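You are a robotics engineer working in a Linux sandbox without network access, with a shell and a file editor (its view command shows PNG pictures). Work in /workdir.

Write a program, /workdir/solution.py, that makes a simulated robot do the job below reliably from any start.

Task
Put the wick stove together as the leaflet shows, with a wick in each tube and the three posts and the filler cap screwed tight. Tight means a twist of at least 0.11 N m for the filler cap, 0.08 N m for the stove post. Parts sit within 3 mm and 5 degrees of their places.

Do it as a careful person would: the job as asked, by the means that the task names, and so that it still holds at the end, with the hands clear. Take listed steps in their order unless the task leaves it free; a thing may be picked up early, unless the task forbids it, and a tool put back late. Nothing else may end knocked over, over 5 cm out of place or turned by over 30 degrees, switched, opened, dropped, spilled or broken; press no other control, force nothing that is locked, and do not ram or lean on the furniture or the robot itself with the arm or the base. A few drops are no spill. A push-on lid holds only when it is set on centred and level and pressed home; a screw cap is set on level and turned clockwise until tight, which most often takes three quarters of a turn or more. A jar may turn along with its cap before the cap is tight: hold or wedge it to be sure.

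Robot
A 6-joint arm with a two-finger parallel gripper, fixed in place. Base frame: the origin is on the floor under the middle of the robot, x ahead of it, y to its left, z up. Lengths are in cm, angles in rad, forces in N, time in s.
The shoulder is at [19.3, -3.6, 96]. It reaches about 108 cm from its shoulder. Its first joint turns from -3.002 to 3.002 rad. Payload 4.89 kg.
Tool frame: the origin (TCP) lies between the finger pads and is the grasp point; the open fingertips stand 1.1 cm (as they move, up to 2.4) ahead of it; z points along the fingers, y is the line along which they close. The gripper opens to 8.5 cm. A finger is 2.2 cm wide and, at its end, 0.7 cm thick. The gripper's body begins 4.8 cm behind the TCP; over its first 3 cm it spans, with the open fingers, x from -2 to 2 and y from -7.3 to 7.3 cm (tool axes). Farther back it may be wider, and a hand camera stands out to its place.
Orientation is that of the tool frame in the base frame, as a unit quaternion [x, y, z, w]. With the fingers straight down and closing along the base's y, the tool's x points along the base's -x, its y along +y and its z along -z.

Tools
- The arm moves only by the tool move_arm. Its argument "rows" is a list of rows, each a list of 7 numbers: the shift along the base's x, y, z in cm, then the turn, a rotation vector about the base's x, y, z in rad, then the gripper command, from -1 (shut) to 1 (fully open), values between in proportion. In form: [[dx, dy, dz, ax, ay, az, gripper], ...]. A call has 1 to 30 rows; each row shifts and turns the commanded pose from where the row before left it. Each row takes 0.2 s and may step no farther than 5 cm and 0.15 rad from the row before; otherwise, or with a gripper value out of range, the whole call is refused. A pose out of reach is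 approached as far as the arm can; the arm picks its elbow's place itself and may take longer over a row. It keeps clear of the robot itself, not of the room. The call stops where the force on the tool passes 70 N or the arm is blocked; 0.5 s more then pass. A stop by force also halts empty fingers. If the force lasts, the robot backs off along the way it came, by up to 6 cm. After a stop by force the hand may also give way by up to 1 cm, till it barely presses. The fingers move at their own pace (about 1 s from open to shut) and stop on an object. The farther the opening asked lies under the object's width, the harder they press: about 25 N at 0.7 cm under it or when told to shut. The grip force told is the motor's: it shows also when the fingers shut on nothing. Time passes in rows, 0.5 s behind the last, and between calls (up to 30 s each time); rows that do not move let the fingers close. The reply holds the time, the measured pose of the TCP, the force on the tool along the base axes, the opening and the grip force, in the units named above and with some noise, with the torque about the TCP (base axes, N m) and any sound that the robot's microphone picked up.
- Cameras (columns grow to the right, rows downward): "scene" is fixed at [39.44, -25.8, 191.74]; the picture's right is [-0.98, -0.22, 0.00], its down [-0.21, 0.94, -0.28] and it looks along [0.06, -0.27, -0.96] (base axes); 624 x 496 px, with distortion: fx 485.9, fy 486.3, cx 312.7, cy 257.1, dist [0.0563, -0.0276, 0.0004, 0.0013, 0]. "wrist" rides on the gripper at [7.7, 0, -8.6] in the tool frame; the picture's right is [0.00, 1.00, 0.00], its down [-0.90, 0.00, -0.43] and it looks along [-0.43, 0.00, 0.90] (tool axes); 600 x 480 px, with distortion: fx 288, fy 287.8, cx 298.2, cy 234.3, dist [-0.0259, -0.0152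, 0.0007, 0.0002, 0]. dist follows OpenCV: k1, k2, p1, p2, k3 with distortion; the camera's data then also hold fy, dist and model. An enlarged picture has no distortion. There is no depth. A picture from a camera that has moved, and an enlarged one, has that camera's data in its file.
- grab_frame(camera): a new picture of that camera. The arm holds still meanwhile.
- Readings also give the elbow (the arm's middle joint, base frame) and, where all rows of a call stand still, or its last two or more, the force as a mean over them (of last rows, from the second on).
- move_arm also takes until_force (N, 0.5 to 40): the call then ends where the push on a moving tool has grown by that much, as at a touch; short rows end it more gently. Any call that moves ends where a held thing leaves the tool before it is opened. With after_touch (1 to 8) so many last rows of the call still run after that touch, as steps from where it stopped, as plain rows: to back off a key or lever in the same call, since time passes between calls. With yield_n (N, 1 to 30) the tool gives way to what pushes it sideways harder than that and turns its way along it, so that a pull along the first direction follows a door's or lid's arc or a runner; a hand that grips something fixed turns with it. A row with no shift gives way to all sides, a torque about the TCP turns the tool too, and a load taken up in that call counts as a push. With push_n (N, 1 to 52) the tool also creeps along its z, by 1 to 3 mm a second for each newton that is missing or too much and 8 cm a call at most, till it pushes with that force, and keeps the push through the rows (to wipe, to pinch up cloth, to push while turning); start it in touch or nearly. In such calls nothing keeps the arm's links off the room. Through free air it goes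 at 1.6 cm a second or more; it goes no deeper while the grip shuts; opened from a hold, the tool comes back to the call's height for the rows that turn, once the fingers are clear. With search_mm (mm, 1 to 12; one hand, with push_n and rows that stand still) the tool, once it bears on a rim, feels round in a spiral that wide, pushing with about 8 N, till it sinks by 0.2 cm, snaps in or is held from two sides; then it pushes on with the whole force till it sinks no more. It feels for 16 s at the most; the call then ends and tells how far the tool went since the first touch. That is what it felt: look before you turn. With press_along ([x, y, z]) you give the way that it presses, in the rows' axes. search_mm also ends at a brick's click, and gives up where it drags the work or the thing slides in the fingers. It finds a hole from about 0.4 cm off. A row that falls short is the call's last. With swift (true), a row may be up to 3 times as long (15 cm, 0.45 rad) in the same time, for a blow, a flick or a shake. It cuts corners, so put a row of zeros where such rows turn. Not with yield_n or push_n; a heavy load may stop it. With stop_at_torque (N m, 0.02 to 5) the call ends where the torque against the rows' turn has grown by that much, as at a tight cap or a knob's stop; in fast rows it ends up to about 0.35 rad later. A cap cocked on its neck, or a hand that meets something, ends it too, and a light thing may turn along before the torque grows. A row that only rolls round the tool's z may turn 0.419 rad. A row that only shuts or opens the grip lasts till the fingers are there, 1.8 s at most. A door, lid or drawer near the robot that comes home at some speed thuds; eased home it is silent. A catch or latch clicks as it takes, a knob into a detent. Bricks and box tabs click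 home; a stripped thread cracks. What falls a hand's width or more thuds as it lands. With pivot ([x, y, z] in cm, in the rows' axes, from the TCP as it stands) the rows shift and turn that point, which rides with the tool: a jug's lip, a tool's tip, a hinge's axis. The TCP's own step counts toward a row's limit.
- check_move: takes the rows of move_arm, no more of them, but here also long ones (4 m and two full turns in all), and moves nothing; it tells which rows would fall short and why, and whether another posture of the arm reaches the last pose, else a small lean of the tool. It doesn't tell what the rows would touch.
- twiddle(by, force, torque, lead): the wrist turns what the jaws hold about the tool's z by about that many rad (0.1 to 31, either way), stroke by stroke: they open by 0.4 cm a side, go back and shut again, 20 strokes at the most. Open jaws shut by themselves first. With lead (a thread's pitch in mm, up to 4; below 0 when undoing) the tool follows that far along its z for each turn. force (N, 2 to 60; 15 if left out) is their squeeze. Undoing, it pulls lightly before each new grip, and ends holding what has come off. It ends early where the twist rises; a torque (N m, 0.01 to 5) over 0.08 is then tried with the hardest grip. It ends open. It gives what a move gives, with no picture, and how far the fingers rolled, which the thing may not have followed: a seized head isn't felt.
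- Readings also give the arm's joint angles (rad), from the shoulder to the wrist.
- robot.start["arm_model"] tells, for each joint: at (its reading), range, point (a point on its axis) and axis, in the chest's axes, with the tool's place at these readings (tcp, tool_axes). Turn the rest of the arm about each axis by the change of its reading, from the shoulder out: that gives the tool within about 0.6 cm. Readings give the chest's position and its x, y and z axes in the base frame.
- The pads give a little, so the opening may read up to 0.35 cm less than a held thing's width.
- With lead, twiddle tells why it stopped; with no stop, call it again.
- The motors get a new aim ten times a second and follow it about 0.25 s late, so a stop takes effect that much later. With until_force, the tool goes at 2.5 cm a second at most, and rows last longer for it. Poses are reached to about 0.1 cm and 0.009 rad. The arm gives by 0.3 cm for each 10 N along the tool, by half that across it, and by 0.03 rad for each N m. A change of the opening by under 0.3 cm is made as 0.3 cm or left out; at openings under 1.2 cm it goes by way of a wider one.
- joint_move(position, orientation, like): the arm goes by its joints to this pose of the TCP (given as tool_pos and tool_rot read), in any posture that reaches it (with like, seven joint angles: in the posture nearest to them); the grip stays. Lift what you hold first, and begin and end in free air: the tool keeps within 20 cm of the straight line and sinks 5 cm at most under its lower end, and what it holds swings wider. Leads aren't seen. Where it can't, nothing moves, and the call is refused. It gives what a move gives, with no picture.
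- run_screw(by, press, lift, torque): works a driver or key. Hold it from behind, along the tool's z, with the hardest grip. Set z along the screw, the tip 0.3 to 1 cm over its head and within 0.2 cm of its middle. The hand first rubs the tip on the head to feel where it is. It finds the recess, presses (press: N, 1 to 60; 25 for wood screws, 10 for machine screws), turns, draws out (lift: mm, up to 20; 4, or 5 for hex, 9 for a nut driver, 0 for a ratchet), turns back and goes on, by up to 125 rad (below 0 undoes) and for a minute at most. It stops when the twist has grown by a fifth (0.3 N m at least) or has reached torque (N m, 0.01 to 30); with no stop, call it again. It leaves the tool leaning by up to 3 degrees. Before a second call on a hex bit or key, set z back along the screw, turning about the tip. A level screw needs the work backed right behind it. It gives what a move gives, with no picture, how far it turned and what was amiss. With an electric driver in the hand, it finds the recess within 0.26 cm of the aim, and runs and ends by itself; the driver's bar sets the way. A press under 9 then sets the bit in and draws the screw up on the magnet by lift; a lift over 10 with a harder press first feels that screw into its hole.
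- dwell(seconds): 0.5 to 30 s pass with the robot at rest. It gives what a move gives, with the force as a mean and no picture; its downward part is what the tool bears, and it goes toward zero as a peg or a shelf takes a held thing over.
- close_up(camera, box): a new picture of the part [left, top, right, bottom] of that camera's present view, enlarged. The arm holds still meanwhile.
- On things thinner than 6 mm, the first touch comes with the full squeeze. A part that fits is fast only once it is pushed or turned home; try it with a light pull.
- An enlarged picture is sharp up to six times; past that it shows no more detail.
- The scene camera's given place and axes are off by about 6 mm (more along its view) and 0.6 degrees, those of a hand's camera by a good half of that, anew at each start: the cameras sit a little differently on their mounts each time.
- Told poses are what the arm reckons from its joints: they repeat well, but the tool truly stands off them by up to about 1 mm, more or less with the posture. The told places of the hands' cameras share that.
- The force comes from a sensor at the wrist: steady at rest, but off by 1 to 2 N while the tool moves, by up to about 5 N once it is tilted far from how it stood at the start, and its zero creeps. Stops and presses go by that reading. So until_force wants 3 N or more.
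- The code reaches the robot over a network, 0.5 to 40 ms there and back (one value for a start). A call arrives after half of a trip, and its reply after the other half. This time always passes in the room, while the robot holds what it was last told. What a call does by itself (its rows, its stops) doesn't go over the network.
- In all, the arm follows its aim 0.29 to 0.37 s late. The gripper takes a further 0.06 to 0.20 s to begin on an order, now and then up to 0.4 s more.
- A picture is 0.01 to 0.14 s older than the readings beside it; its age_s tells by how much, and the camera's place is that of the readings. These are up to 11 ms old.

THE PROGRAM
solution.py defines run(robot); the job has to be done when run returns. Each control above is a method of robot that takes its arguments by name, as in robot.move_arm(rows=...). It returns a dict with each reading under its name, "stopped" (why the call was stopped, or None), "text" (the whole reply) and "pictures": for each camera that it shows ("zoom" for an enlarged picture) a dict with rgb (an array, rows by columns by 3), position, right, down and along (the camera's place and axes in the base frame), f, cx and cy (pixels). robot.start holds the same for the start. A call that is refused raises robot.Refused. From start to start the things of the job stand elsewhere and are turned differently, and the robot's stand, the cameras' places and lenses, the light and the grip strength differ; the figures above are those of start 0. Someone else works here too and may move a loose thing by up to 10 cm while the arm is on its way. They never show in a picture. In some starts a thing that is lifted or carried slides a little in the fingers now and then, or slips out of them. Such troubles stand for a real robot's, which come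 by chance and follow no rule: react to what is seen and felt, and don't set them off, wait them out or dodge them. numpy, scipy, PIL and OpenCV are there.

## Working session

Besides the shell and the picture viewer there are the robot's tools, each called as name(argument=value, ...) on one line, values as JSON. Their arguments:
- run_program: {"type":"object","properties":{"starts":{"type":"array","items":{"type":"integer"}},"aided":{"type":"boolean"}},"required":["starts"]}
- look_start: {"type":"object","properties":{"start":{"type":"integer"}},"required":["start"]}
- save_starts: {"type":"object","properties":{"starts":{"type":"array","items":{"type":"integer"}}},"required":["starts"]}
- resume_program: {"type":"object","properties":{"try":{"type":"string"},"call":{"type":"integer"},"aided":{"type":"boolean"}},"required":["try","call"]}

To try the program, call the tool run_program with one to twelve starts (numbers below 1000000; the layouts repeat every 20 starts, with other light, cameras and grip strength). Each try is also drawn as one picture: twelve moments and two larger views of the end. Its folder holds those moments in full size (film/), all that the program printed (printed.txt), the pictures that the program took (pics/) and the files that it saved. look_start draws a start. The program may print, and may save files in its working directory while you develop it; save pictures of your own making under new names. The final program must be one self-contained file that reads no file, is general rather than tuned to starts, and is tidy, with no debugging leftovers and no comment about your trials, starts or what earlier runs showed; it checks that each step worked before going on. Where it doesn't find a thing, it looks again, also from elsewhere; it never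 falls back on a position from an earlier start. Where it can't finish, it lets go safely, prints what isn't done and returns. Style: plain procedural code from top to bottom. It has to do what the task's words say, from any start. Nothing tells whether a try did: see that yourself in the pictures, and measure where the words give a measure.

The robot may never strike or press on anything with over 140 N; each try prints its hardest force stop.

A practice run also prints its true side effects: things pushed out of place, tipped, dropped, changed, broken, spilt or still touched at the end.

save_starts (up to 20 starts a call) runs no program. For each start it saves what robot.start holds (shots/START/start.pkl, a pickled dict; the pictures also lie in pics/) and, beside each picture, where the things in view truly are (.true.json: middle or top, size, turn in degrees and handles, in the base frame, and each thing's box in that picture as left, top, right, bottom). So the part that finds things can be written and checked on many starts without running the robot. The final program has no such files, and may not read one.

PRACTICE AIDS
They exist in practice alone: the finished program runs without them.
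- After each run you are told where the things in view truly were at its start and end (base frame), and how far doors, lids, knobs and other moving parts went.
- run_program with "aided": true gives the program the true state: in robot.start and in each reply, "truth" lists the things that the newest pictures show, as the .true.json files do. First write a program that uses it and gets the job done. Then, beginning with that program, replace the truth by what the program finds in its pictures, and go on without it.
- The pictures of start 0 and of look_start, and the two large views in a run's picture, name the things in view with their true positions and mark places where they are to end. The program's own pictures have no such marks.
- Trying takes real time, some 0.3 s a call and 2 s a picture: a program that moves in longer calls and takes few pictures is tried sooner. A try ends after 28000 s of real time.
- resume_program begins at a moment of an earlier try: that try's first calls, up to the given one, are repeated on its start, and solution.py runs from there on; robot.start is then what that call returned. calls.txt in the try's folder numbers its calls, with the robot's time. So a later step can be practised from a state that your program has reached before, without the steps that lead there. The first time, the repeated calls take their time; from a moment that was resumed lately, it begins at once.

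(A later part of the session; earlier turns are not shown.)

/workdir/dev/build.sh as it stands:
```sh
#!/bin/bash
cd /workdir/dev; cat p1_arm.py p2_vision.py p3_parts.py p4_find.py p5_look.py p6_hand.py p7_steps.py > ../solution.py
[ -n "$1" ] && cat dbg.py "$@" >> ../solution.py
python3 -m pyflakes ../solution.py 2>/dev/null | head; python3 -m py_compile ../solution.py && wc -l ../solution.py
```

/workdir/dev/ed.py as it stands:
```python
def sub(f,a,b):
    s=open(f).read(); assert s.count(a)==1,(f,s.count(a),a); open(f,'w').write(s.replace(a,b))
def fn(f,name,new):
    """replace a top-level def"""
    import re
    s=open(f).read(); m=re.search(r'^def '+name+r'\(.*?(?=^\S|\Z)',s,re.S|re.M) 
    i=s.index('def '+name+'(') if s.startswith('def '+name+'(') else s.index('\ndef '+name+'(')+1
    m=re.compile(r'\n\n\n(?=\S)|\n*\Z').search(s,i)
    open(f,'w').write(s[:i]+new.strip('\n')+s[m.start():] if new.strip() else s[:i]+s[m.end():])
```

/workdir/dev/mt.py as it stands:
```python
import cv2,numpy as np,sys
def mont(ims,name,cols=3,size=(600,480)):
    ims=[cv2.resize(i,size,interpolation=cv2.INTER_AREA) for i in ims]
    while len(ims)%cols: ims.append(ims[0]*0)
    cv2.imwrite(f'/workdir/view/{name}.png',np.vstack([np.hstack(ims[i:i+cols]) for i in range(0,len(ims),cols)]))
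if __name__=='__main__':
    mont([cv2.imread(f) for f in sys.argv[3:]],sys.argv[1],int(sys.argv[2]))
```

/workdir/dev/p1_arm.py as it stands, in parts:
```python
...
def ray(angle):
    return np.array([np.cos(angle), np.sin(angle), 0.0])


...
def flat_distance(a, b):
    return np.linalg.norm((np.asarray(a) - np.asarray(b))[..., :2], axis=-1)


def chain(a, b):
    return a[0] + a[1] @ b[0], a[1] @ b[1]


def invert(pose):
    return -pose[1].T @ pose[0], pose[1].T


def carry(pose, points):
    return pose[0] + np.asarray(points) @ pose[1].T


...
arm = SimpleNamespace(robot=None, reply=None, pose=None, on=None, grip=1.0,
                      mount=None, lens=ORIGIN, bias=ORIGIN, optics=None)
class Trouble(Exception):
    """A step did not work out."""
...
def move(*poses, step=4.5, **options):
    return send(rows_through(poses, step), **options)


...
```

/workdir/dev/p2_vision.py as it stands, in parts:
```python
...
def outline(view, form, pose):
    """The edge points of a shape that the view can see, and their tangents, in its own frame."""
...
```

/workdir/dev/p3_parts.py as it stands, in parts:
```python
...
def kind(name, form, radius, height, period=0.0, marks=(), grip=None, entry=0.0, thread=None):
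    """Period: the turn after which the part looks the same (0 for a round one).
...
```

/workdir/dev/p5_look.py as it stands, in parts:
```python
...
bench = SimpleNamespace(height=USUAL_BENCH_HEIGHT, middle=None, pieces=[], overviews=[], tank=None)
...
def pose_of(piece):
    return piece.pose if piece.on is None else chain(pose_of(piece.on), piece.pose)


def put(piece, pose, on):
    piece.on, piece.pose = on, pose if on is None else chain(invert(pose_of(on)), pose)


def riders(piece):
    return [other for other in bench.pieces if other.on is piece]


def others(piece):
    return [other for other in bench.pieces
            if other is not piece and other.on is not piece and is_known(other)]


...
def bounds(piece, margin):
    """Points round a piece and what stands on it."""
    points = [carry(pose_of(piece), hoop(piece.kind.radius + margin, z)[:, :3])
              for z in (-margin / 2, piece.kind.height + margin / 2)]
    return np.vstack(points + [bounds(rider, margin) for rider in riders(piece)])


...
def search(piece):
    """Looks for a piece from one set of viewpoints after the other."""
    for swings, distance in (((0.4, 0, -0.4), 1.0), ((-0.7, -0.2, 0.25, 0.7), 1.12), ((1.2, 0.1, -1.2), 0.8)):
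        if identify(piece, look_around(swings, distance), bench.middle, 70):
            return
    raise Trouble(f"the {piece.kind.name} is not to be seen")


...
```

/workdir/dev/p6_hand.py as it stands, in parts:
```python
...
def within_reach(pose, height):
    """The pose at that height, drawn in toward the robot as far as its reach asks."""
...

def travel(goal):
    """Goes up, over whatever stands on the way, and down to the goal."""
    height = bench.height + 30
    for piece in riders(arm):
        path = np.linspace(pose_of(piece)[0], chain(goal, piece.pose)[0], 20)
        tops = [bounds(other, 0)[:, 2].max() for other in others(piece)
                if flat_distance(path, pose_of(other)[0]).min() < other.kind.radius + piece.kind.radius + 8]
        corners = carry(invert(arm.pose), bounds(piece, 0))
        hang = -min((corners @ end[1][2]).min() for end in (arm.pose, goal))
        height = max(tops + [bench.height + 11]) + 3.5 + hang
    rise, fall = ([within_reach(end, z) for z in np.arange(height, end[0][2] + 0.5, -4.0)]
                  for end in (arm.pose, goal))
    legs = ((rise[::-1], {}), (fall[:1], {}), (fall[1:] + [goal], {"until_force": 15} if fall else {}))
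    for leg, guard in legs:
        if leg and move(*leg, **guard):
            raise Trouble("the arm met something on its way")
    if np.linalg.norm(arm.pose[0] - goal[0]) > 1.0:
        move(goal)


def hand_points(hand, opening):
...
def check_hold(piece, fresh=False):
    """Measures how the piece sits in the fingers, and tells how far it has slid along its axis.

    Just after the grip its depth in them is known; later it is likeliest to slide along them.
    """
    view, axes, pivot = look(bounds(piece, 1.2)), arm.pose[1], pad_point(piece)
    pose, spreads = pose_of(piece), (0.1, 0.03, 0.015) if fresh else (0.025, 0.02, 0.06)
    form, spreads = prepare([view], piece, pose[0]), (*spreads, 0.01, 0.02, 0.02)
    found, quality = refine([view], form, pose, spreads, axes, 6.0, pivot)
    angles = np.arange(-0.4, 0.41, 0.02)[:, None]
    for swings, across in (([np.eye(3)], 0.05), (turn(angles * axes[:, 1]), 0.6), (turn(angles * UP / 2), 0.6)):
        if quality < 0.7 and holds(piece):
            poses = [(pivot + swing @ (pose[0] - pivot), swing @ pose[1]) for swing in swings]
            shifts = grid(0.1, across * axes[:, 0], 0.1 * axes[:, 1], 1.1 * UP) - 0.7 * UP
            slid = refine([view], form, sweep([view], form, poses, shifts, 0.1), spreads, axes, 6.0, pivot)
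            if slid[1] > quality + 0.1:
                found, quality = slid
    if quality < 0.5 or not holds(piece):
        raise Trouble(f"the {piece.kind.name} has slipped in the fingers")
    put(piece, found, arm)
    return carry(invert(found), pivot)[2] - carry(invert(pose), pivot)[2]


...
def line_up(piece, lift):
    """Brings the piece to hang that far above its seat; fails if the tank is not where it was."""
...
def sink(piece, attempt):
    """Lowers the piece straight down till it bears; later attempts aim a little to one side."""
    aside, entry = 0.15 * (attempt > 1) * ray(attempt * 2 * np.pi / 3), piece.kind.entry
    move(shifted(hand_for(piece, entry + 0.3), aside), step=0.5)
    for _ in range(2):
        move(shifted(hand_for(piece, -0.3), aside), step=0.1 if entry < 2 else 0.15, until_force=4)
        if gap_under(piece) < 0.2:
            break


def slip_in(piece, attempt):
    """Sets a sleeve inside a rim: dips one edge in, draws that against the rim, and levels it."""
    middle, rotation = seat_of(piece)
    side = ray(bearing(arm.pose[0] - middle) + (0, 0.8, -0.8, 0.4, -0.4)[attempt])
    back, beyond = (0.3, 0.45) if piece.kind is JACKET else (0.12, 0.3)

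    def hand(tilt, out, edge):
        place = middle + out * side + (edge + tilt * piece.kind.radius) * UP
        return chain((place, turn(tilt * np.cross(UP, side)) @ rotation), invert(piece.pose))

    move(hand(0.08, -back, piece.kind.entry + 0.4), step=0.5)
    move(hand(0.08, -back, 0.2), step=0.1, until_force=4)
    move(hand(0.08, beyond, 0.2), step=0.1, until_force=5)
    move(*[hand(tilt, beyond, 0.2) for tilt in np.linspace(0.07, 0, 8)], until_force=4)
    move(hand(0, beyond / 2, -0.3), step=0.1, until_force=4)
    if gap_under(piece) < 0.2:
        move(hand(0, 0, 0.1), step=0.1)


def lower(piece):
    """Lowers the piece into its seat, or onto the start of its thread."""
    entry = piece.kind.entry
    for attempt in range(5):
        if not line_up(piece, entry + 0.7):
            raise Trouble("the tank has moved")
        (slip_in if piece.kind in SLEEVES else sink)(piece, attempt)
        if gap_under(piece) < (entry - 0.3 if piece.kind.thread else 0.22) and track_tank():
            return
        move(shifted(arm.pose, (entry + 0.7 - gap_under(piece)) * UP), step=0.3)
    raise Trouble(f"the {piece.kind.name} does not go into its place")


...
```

```bash
cd /workdir; grep "fit_standing narrow chimney\|IDENTIFY narrow\|PLAN_GRASP narrow" runs/040_start35/log.txt | cut -c1-110 | tail -n +6; python3 dev/mt.py a 3 runs/040_start35/fits/{158,159,162,163}.jpg runs/040_start30/fits/164.jpg runs/040_start21/fits/036.jpg; grep "^\[3[0-9]\].*narrow" runs/040_start35/log.txt | head -3 | cut -c1-100
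```

```text
[318] PLAN_GRASP narrow chimney [ 70.023 -27.357  79.216] lean 0.00 roll 0.34
[322]   fit#158 fit_standing narrow chimney q=0.03 n=297 [ 69.098 -27.057  72.855] d [-0.025 -0.001  0.   ] [0
[323]   fit#159 fit_standing narrow chimney q=0.25 n=219 [ 75.439 -23.89   72.855] d [-0.084 -0.033  0.   ] [0
[323]   fit#160 fit_standing narrow chimney q=0.22 n=257 [ 63.672 -32.87   72.855] d [-0.136 -0.014  0.   ] [0
[323]   fit#161 fit_standing narrow chimney q=0.34 n=215 [ 74.797 -33.106  72.855] d [-0.011 -0.177  0.   ] [0
[323] IDENTIFY narrow chimney (array([ 75.439, -23.89 ,  72.855]), np.float64(0.0))
[324]   fit#162 fit_standing narrow chimney q=0.18 n=194 [ 76.316 -23.583  72.855] d [-0.024  0.007  0.   ] [0
[325]   fit#163 fit_standing narrow chimney q=0.24 n=220 [ 75.415 -23.895  72.855] d [-0.025 -0.006  0.   ] [0
[325]   fit#164 fit_standing narrow chimney q=0.27 n=242 [ 63.817 -33.004  72.855] d [0.02  0.028 0.   ] [0. 0
[325]   fit#165 fit_standing narrow chimney q=0.36 n=215 [ 74.791 -33.122  72.855] d [ 0.066 -0.161  0.   ] [0
[325] IDENTIFY narrow chimney (array([ 75.415, -23.895,  72.855]), np.float64(0.0))
[325] PLAN_GRASP narrow chimney [ 75.415 -23.895  79.216] lean 0.00 roll 0.52
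[329]   fit#166 fit_standing narrow chimney q=0.20 n=292 [ 76.35  -23.593  72.855] d [0.035 0.003 0.   ] [0. 0
[330]   fit#167 fit_standing narrow chimney q=0.77 n=291 [ 76.982 -23.387  72.855] d [0.068 0.009 0.   ] [0. 0
[330]   fit#168 fit_standing narrow chimney q=0.17 n=178 [ 64.792 -32.549  72.855] d [ 0.091 -0.011  0.   ] [0
[330]   fit#169 fit_standing narrow chimney q=0.23 n=175 [ 78.586 -33.897  72.855] d [ 0.171 -0.001  0.   ] [0
[330]   fit#170 fit_standing narrow chimney q=0.32 n=221 [ 78.589 -29.469  72.855] d [-0.112 -0.002  0.   ] [0
[330] IDENTIFY narrow chimney (array([ 76.982, -23.387,  72.855]), np.float64(0.0))
[331]   fit#171 fit_standing narrow chimney q=0.97 n=291 [ 77.007 -23.352  72.855] d [0.025 0.034 0.   ] [0. 0
[36]   fit#31 fit_standing narrow chimney q=0.86 n=585 [ 70.023 -27.357  72.855] d [0.118 0.037 0.  
[36]   fit#32 fit_standing narrow chimney q=0.44 n=584 [ 76.941 -70.803  72.855] d [0.036 0.09  0.  
[36]   fit#33 fit_standing narrow chimney q=0.30 n=325 [ 43.001 -86.622  72.855] d [-0.047  0.415  0
```

View /workdir/view/a.png

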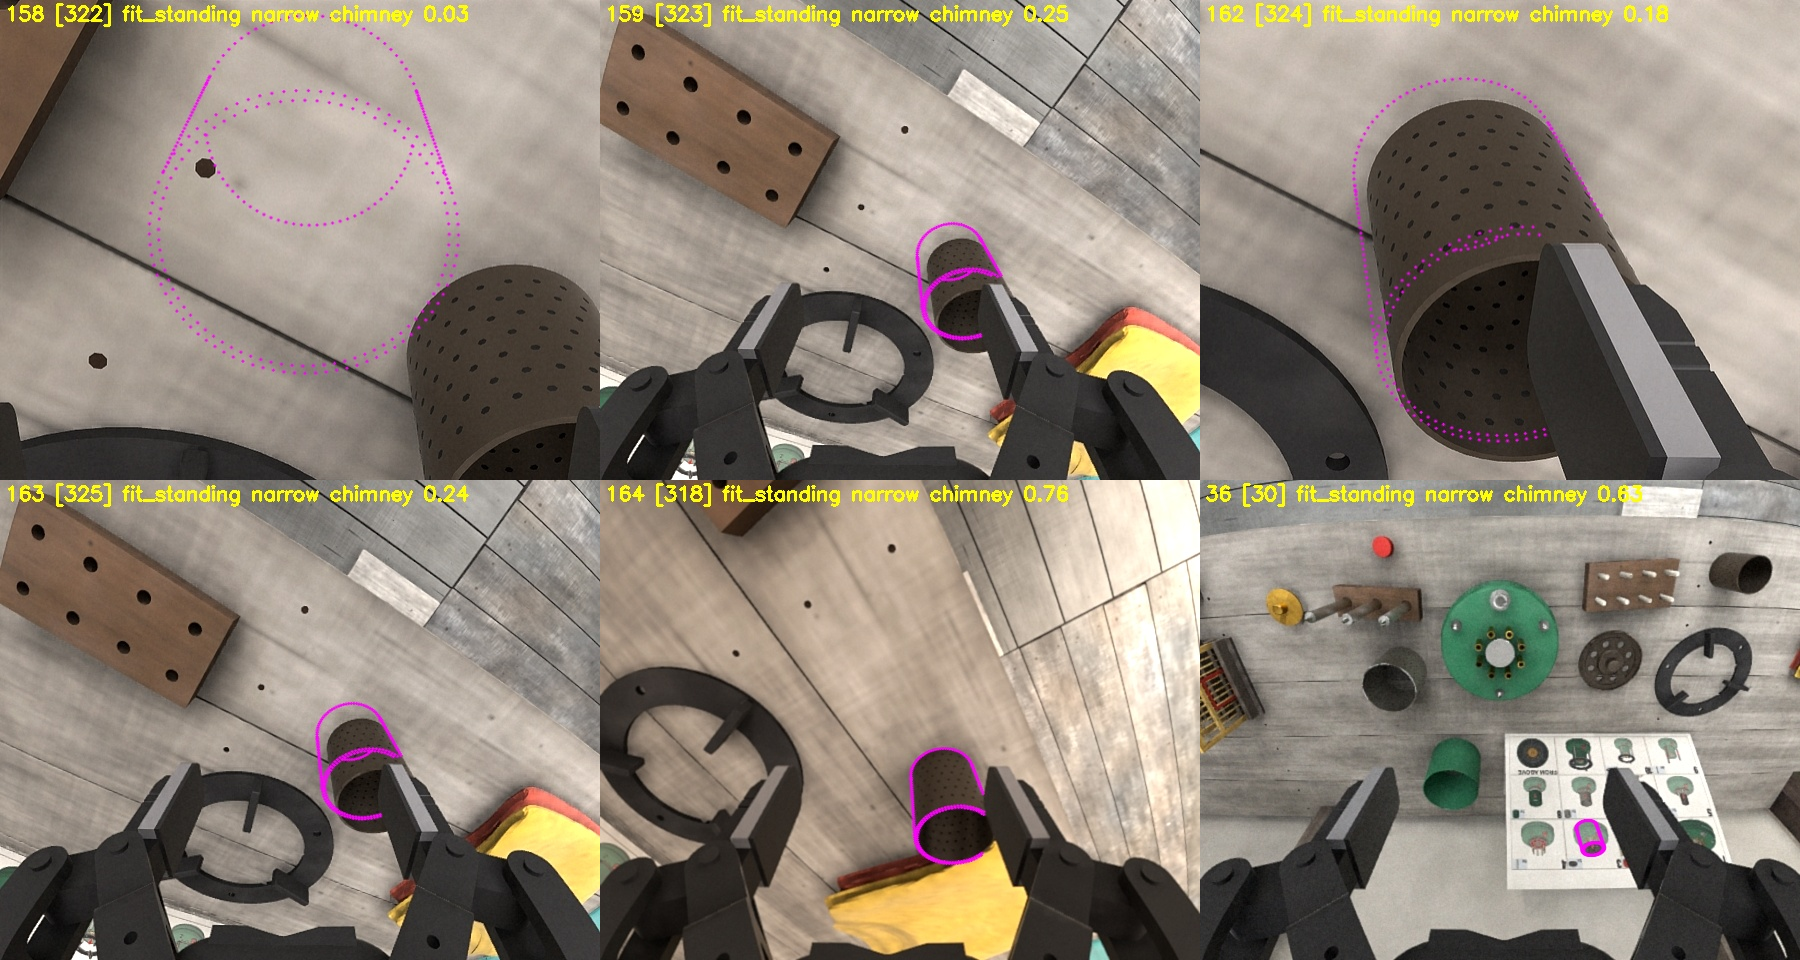

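```bash
cd /workdir/dev; python3 - <<'E'
from ed import *
f='p6_hand.py'
fn(f,'travel','''
def travel(goal):
    """Goes up, over whatever stands on the way, and gently down to the goal; slower with a load."""
    height, lifting, crossing = bench.height + 30, 4.5, 4.5
    for piece in riders(arm):
        path = np.linspace(pose_of(piece)[0], chain(goal, piece.pose)[0], 20)
        tops = [bounds(other, 0)[:, 2].max() for other in others(piece)
                if flat_distance(path, pose_of(other)[0]).min() < other.kind.radius + piece.kind.radius + 8]
        corners = carry(invert(arm.pose), bounds(piece, 0))
        hang = -min((corners @ end[1][2]).min() for end in (arm.pose, goal))
        height, lifting, crossing = max(tops + [bench.height + 11]) + 3.5 + hang, 0.7, 2.0
    rise, fall = ([within_reach(end, z) for z in np.arange(height, end[0][2] + 0.5, -4.0)]
                  for end in (arm.pose, goal))
    for leg, pace in ((rise[::-1], {"step": lifting}), (fall[:1] or [goal], {"step": crossing}),
                      (fall[1:] + [goal] if fall else [], {"until_force": 15})):
        if leg and move(*leg, **pace):
            raise Trouble("the arm met something on its way")
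    if np.linalg.norm(arm.pose[0] - goal[0]) > 1.0:
        move(goal)
''')
sub(f,'''    put(piece, found, arm)
    return carry(invert(found)''','''    if outline(view, form, found)[0][:, 2].min() < 1.0 or np.linalg.norm(found[0] - pose[0]) > 0.25:
        put(piece, found, arm)
    return carry(invert(found)''')
sub(f,'''    Just after the grip its depth in them is known; later it is likeliest to slide along them.
''','''    Just after the grip its depth in them is known; later it is likeliest to slide along them.
    While its foot is hidden, only a clear change counts.
''')
sub(f,'''    """Lowers the piece straight down till it bears; later attempts aim a little to one side."""
    aside, entry = 0.15 * (attempt > 1) * ray(attempt * 2 * np.pi / 3), piece.kind.entry
''','''    """Lowers the piece straight down till it bears; later attempts aim along a widening spiral."""
    aside, entry = 0.1 * np.sqrt(max(attempt - 1, 0)) * ray(2.4 * attempt), piece.kind.entry
''')
sub(f,"(0, 0.8, -0.8, 0.4, -0.4)[attempt])","0.9 * np.sin(2.0 * attempt))")
sub(f,'''    for attempt in range(5):
        if not line_up(piece, entry + 0.7):''','''    for attempt in range(9):
        if not line_up(piece, entry + 0.7):''')
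E
./build.sh e0.py; grep -n "def lift_out" -A16 p6_hand.py
```

```text
1503 ../solution.py
187:def lift_out(piece):
188-    """Lifts what the fingers have shut on; sets it down again if it is stuck or slides in them."""
189-    start, stand, pose = arm.pose, piece.on, pose_of(piece)
190-    if stand is not bench.tank:
191-        piece.home = (stand, piece.pose)
192-    put(piece, pose, arm)
193-    piece.pose[0][1] = np.sign(piece.pose[0][1]) * piece.kind.grip.aside
194-    stuck = move(shifted(start, 4 * UP), step=0.5, until_force=8) and arm.pose[0][2] < start[0][2] + 1.5
195-    if not stuck and check_hold(piece, fresh=True) < 0.4:
196-        return True
197-    move(start, step=0.25, until_force=4)
198-    put(piece, pose, stand)
199-    return False
200-
201-
202-def pick_up(piece):
203-    for _ in range(4):
```

```bash
cd /workdir; cat > dev/seats.py <<'E'
import sys,glob,re,collections,numpy as np
np.set_printoptions(suppress=True,precision=2,linewidth=200)
Z={'post':6.3,'filler cap':6.3,'wick':6.0}
R=collections.defaultdict(list)
for d in sorted(sum([glob.glob(f'/workdir/runs/{a}*') for a in sys.argv[1:]],[])):
    fits=[]
    for l in open(d+'/log.txt'):
        m=re.search(r'track_tank tank q=(\S+) n=(\d+) \[(.*?)\]',l)
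        if m: tk=np.array(m.group(3).split(),float); fits=[]
        m=re.search(r'sits_right (.*) q=(\S+) n=(\d+) \[(.*?)\].*tilt (\S+)',l)
        if m: fits.append((float(m.group(2)),np.array(m.group(4).split(),float),float(m.group(5))))
        m=re.search(r'SITS_RIGHT (.*) (True|False) \[(.*?)\]',l)
        if m:
            k=m.group(1)
            if k in Z:
                q,p,t=max(fits[1::2],key=lambda f:f[0]); R[k].append([p[2]-tk[2]-Z[k],0,t,q])
            else:
                q,p,t=max(fits,key=lambda f:f[0]); o=np.array(m.group(3).split(),float); R[k].append([o[2],np.hypot(*o[:2]),t,q])
for k,v in R.items(): v=np.array(v); print(k,len(v),'dz',v[:,0].min().round(2),v[:,0].max().round(2),'xy',v[:,1].max().round(2),'tilt',v[:,2].max(),'q',v[:,3].min())
E
python3 dev/seats.py 040 032
```

```text
filler cap 23 dz -0.05 0.11 xy 0.0 tilt 0.016 q 0.87
burner plate 23 dz -0.05 0.03 xy 0.1 tilt 0.006 q 0.87
wick 184 dz -0.14 0.17 xy 0.0 tilt 0.01 q 0.8
narrow chimney 22 dz -0.07 0.06 xy 0.08 tilt 0.004 q 0.87
flame spreader 22 dz -0.05 0.06 xy 0.15 tilt 0.009 q 0.84
middle chimney 22 dz -0.03 0.05 xy 0.21 tilt 0.009 q 0.87
green jacket 21 dz -0.04 0.04 xy 0.19 tilt 0.015 q 0.69
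post 59 dz -0.09 0.21 xy 0.0 tilt 0.005 q 0.76
pan ring 19 dz 0.01 0.09 xy 0.09 tilt 0.006 q 0.81
```

```bash
cd /workdir; ls shots | tr '\n' ' '; ls shots/3 shots/3/pics; python3 - <<'E'
import json
t=json.load(open([__import__('glob').glob('shots/3/pics/*scene*.true.json')][0][0]))
t=t if isinstance(t,list) else t.get('things',t)
print([x['name'] for x in t] if isinstance(t,list) else t.keys())
E
ls runs/040_start21/pics | head -8
```

```text
0 1 10 11 12 13 14 15 16 17 18 19 2 3 4 5 6 7 8 9 shots/3:
pics
start.pkl

shots/3/pics:
000_scene.json
000_scene.png
000_scene.true.json
000_wrist.json
000_wrist.png
000_wrist.true.json
['stove tank', 'burner plate', 'stiff wick', 'stiff wick', 'stiff wick', 'stiff wick', 'stiff wick', 'stiff wick', 'stiff wick', 'stiff wick', 'narrow chimney', 'middle chimney', 'green jacket', 'flame spreader', 'pan ring', 'filler cap']
000_scene.json
000_scene.png
000_wrist.json
000_wrist.png
002_wrist.json
002_wrist.png
005_wrist.json
005_wrist.png
```

```bash
cd /workdir; cat > dev/leaf.py <<'E'
import cv2,numpy as np
out=[]
for s in range(20):
    im=cv2.imread(f'shots/{s}/pics/000_scene.png'); g=cv2.GaussianBlur(im,(0,0),1).astype(int)
    m=g.min(2); best=None
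    for pc in (90,93,95,97):
        b=(m>np.percentile(m,pc)).astype(np.uint8); b=cv2.morphologyEx(b,cv2.MORPH_CLOSE,np.ones((5,5)))
        for c in cv2.findContours(b,cv2.RETR_EXTERNAL,cv2.CHAIN_APPROX_SIMPLE)[0]:
            h=cv2.convexHull(c); a=cv2.contourArea(h)
            if 12000<a<45000:
                q=cv2.approxPolyDP(h,12,True)
                if len(q)==4:
                    mk=np.zeros(m.shape,np.uint8); cv2.fillConvexPoly(mk,q,1); sc=((g[...,1]-g[...,2]>15)&(mk>0)).sum()/a
                    if best is None or sc>best[0]: best=(sc,q[:,0].astype(np.float32))
    if best is None: out.append(np.zeros((240,320,3),np.uint8)); continue
    q=best[1]; c=q.mean(0); q=q[np.argsort((np.arctan2(*(q-c).T[::-1])+np.pi+.35)%(2*np.pi))]
    w=cv2.warpPerspective(im,cv2.getPerspectiveTransform(q,np.float32([[0,0],[320,0],[320,240],[0,240]])),(320,240),flags=cv2.INTER_CUBIC)
    cv2.putText(w,str(s),(200,18),0,.6,(0,0,255),2); out.append(w)
cv2.imwrite('view/a.png',np.vstack([np.hstack(out[i:i+5]) for i in range(0,20,5)]))
E
python3 dev/leaf.py
```

```text
(no output)
```

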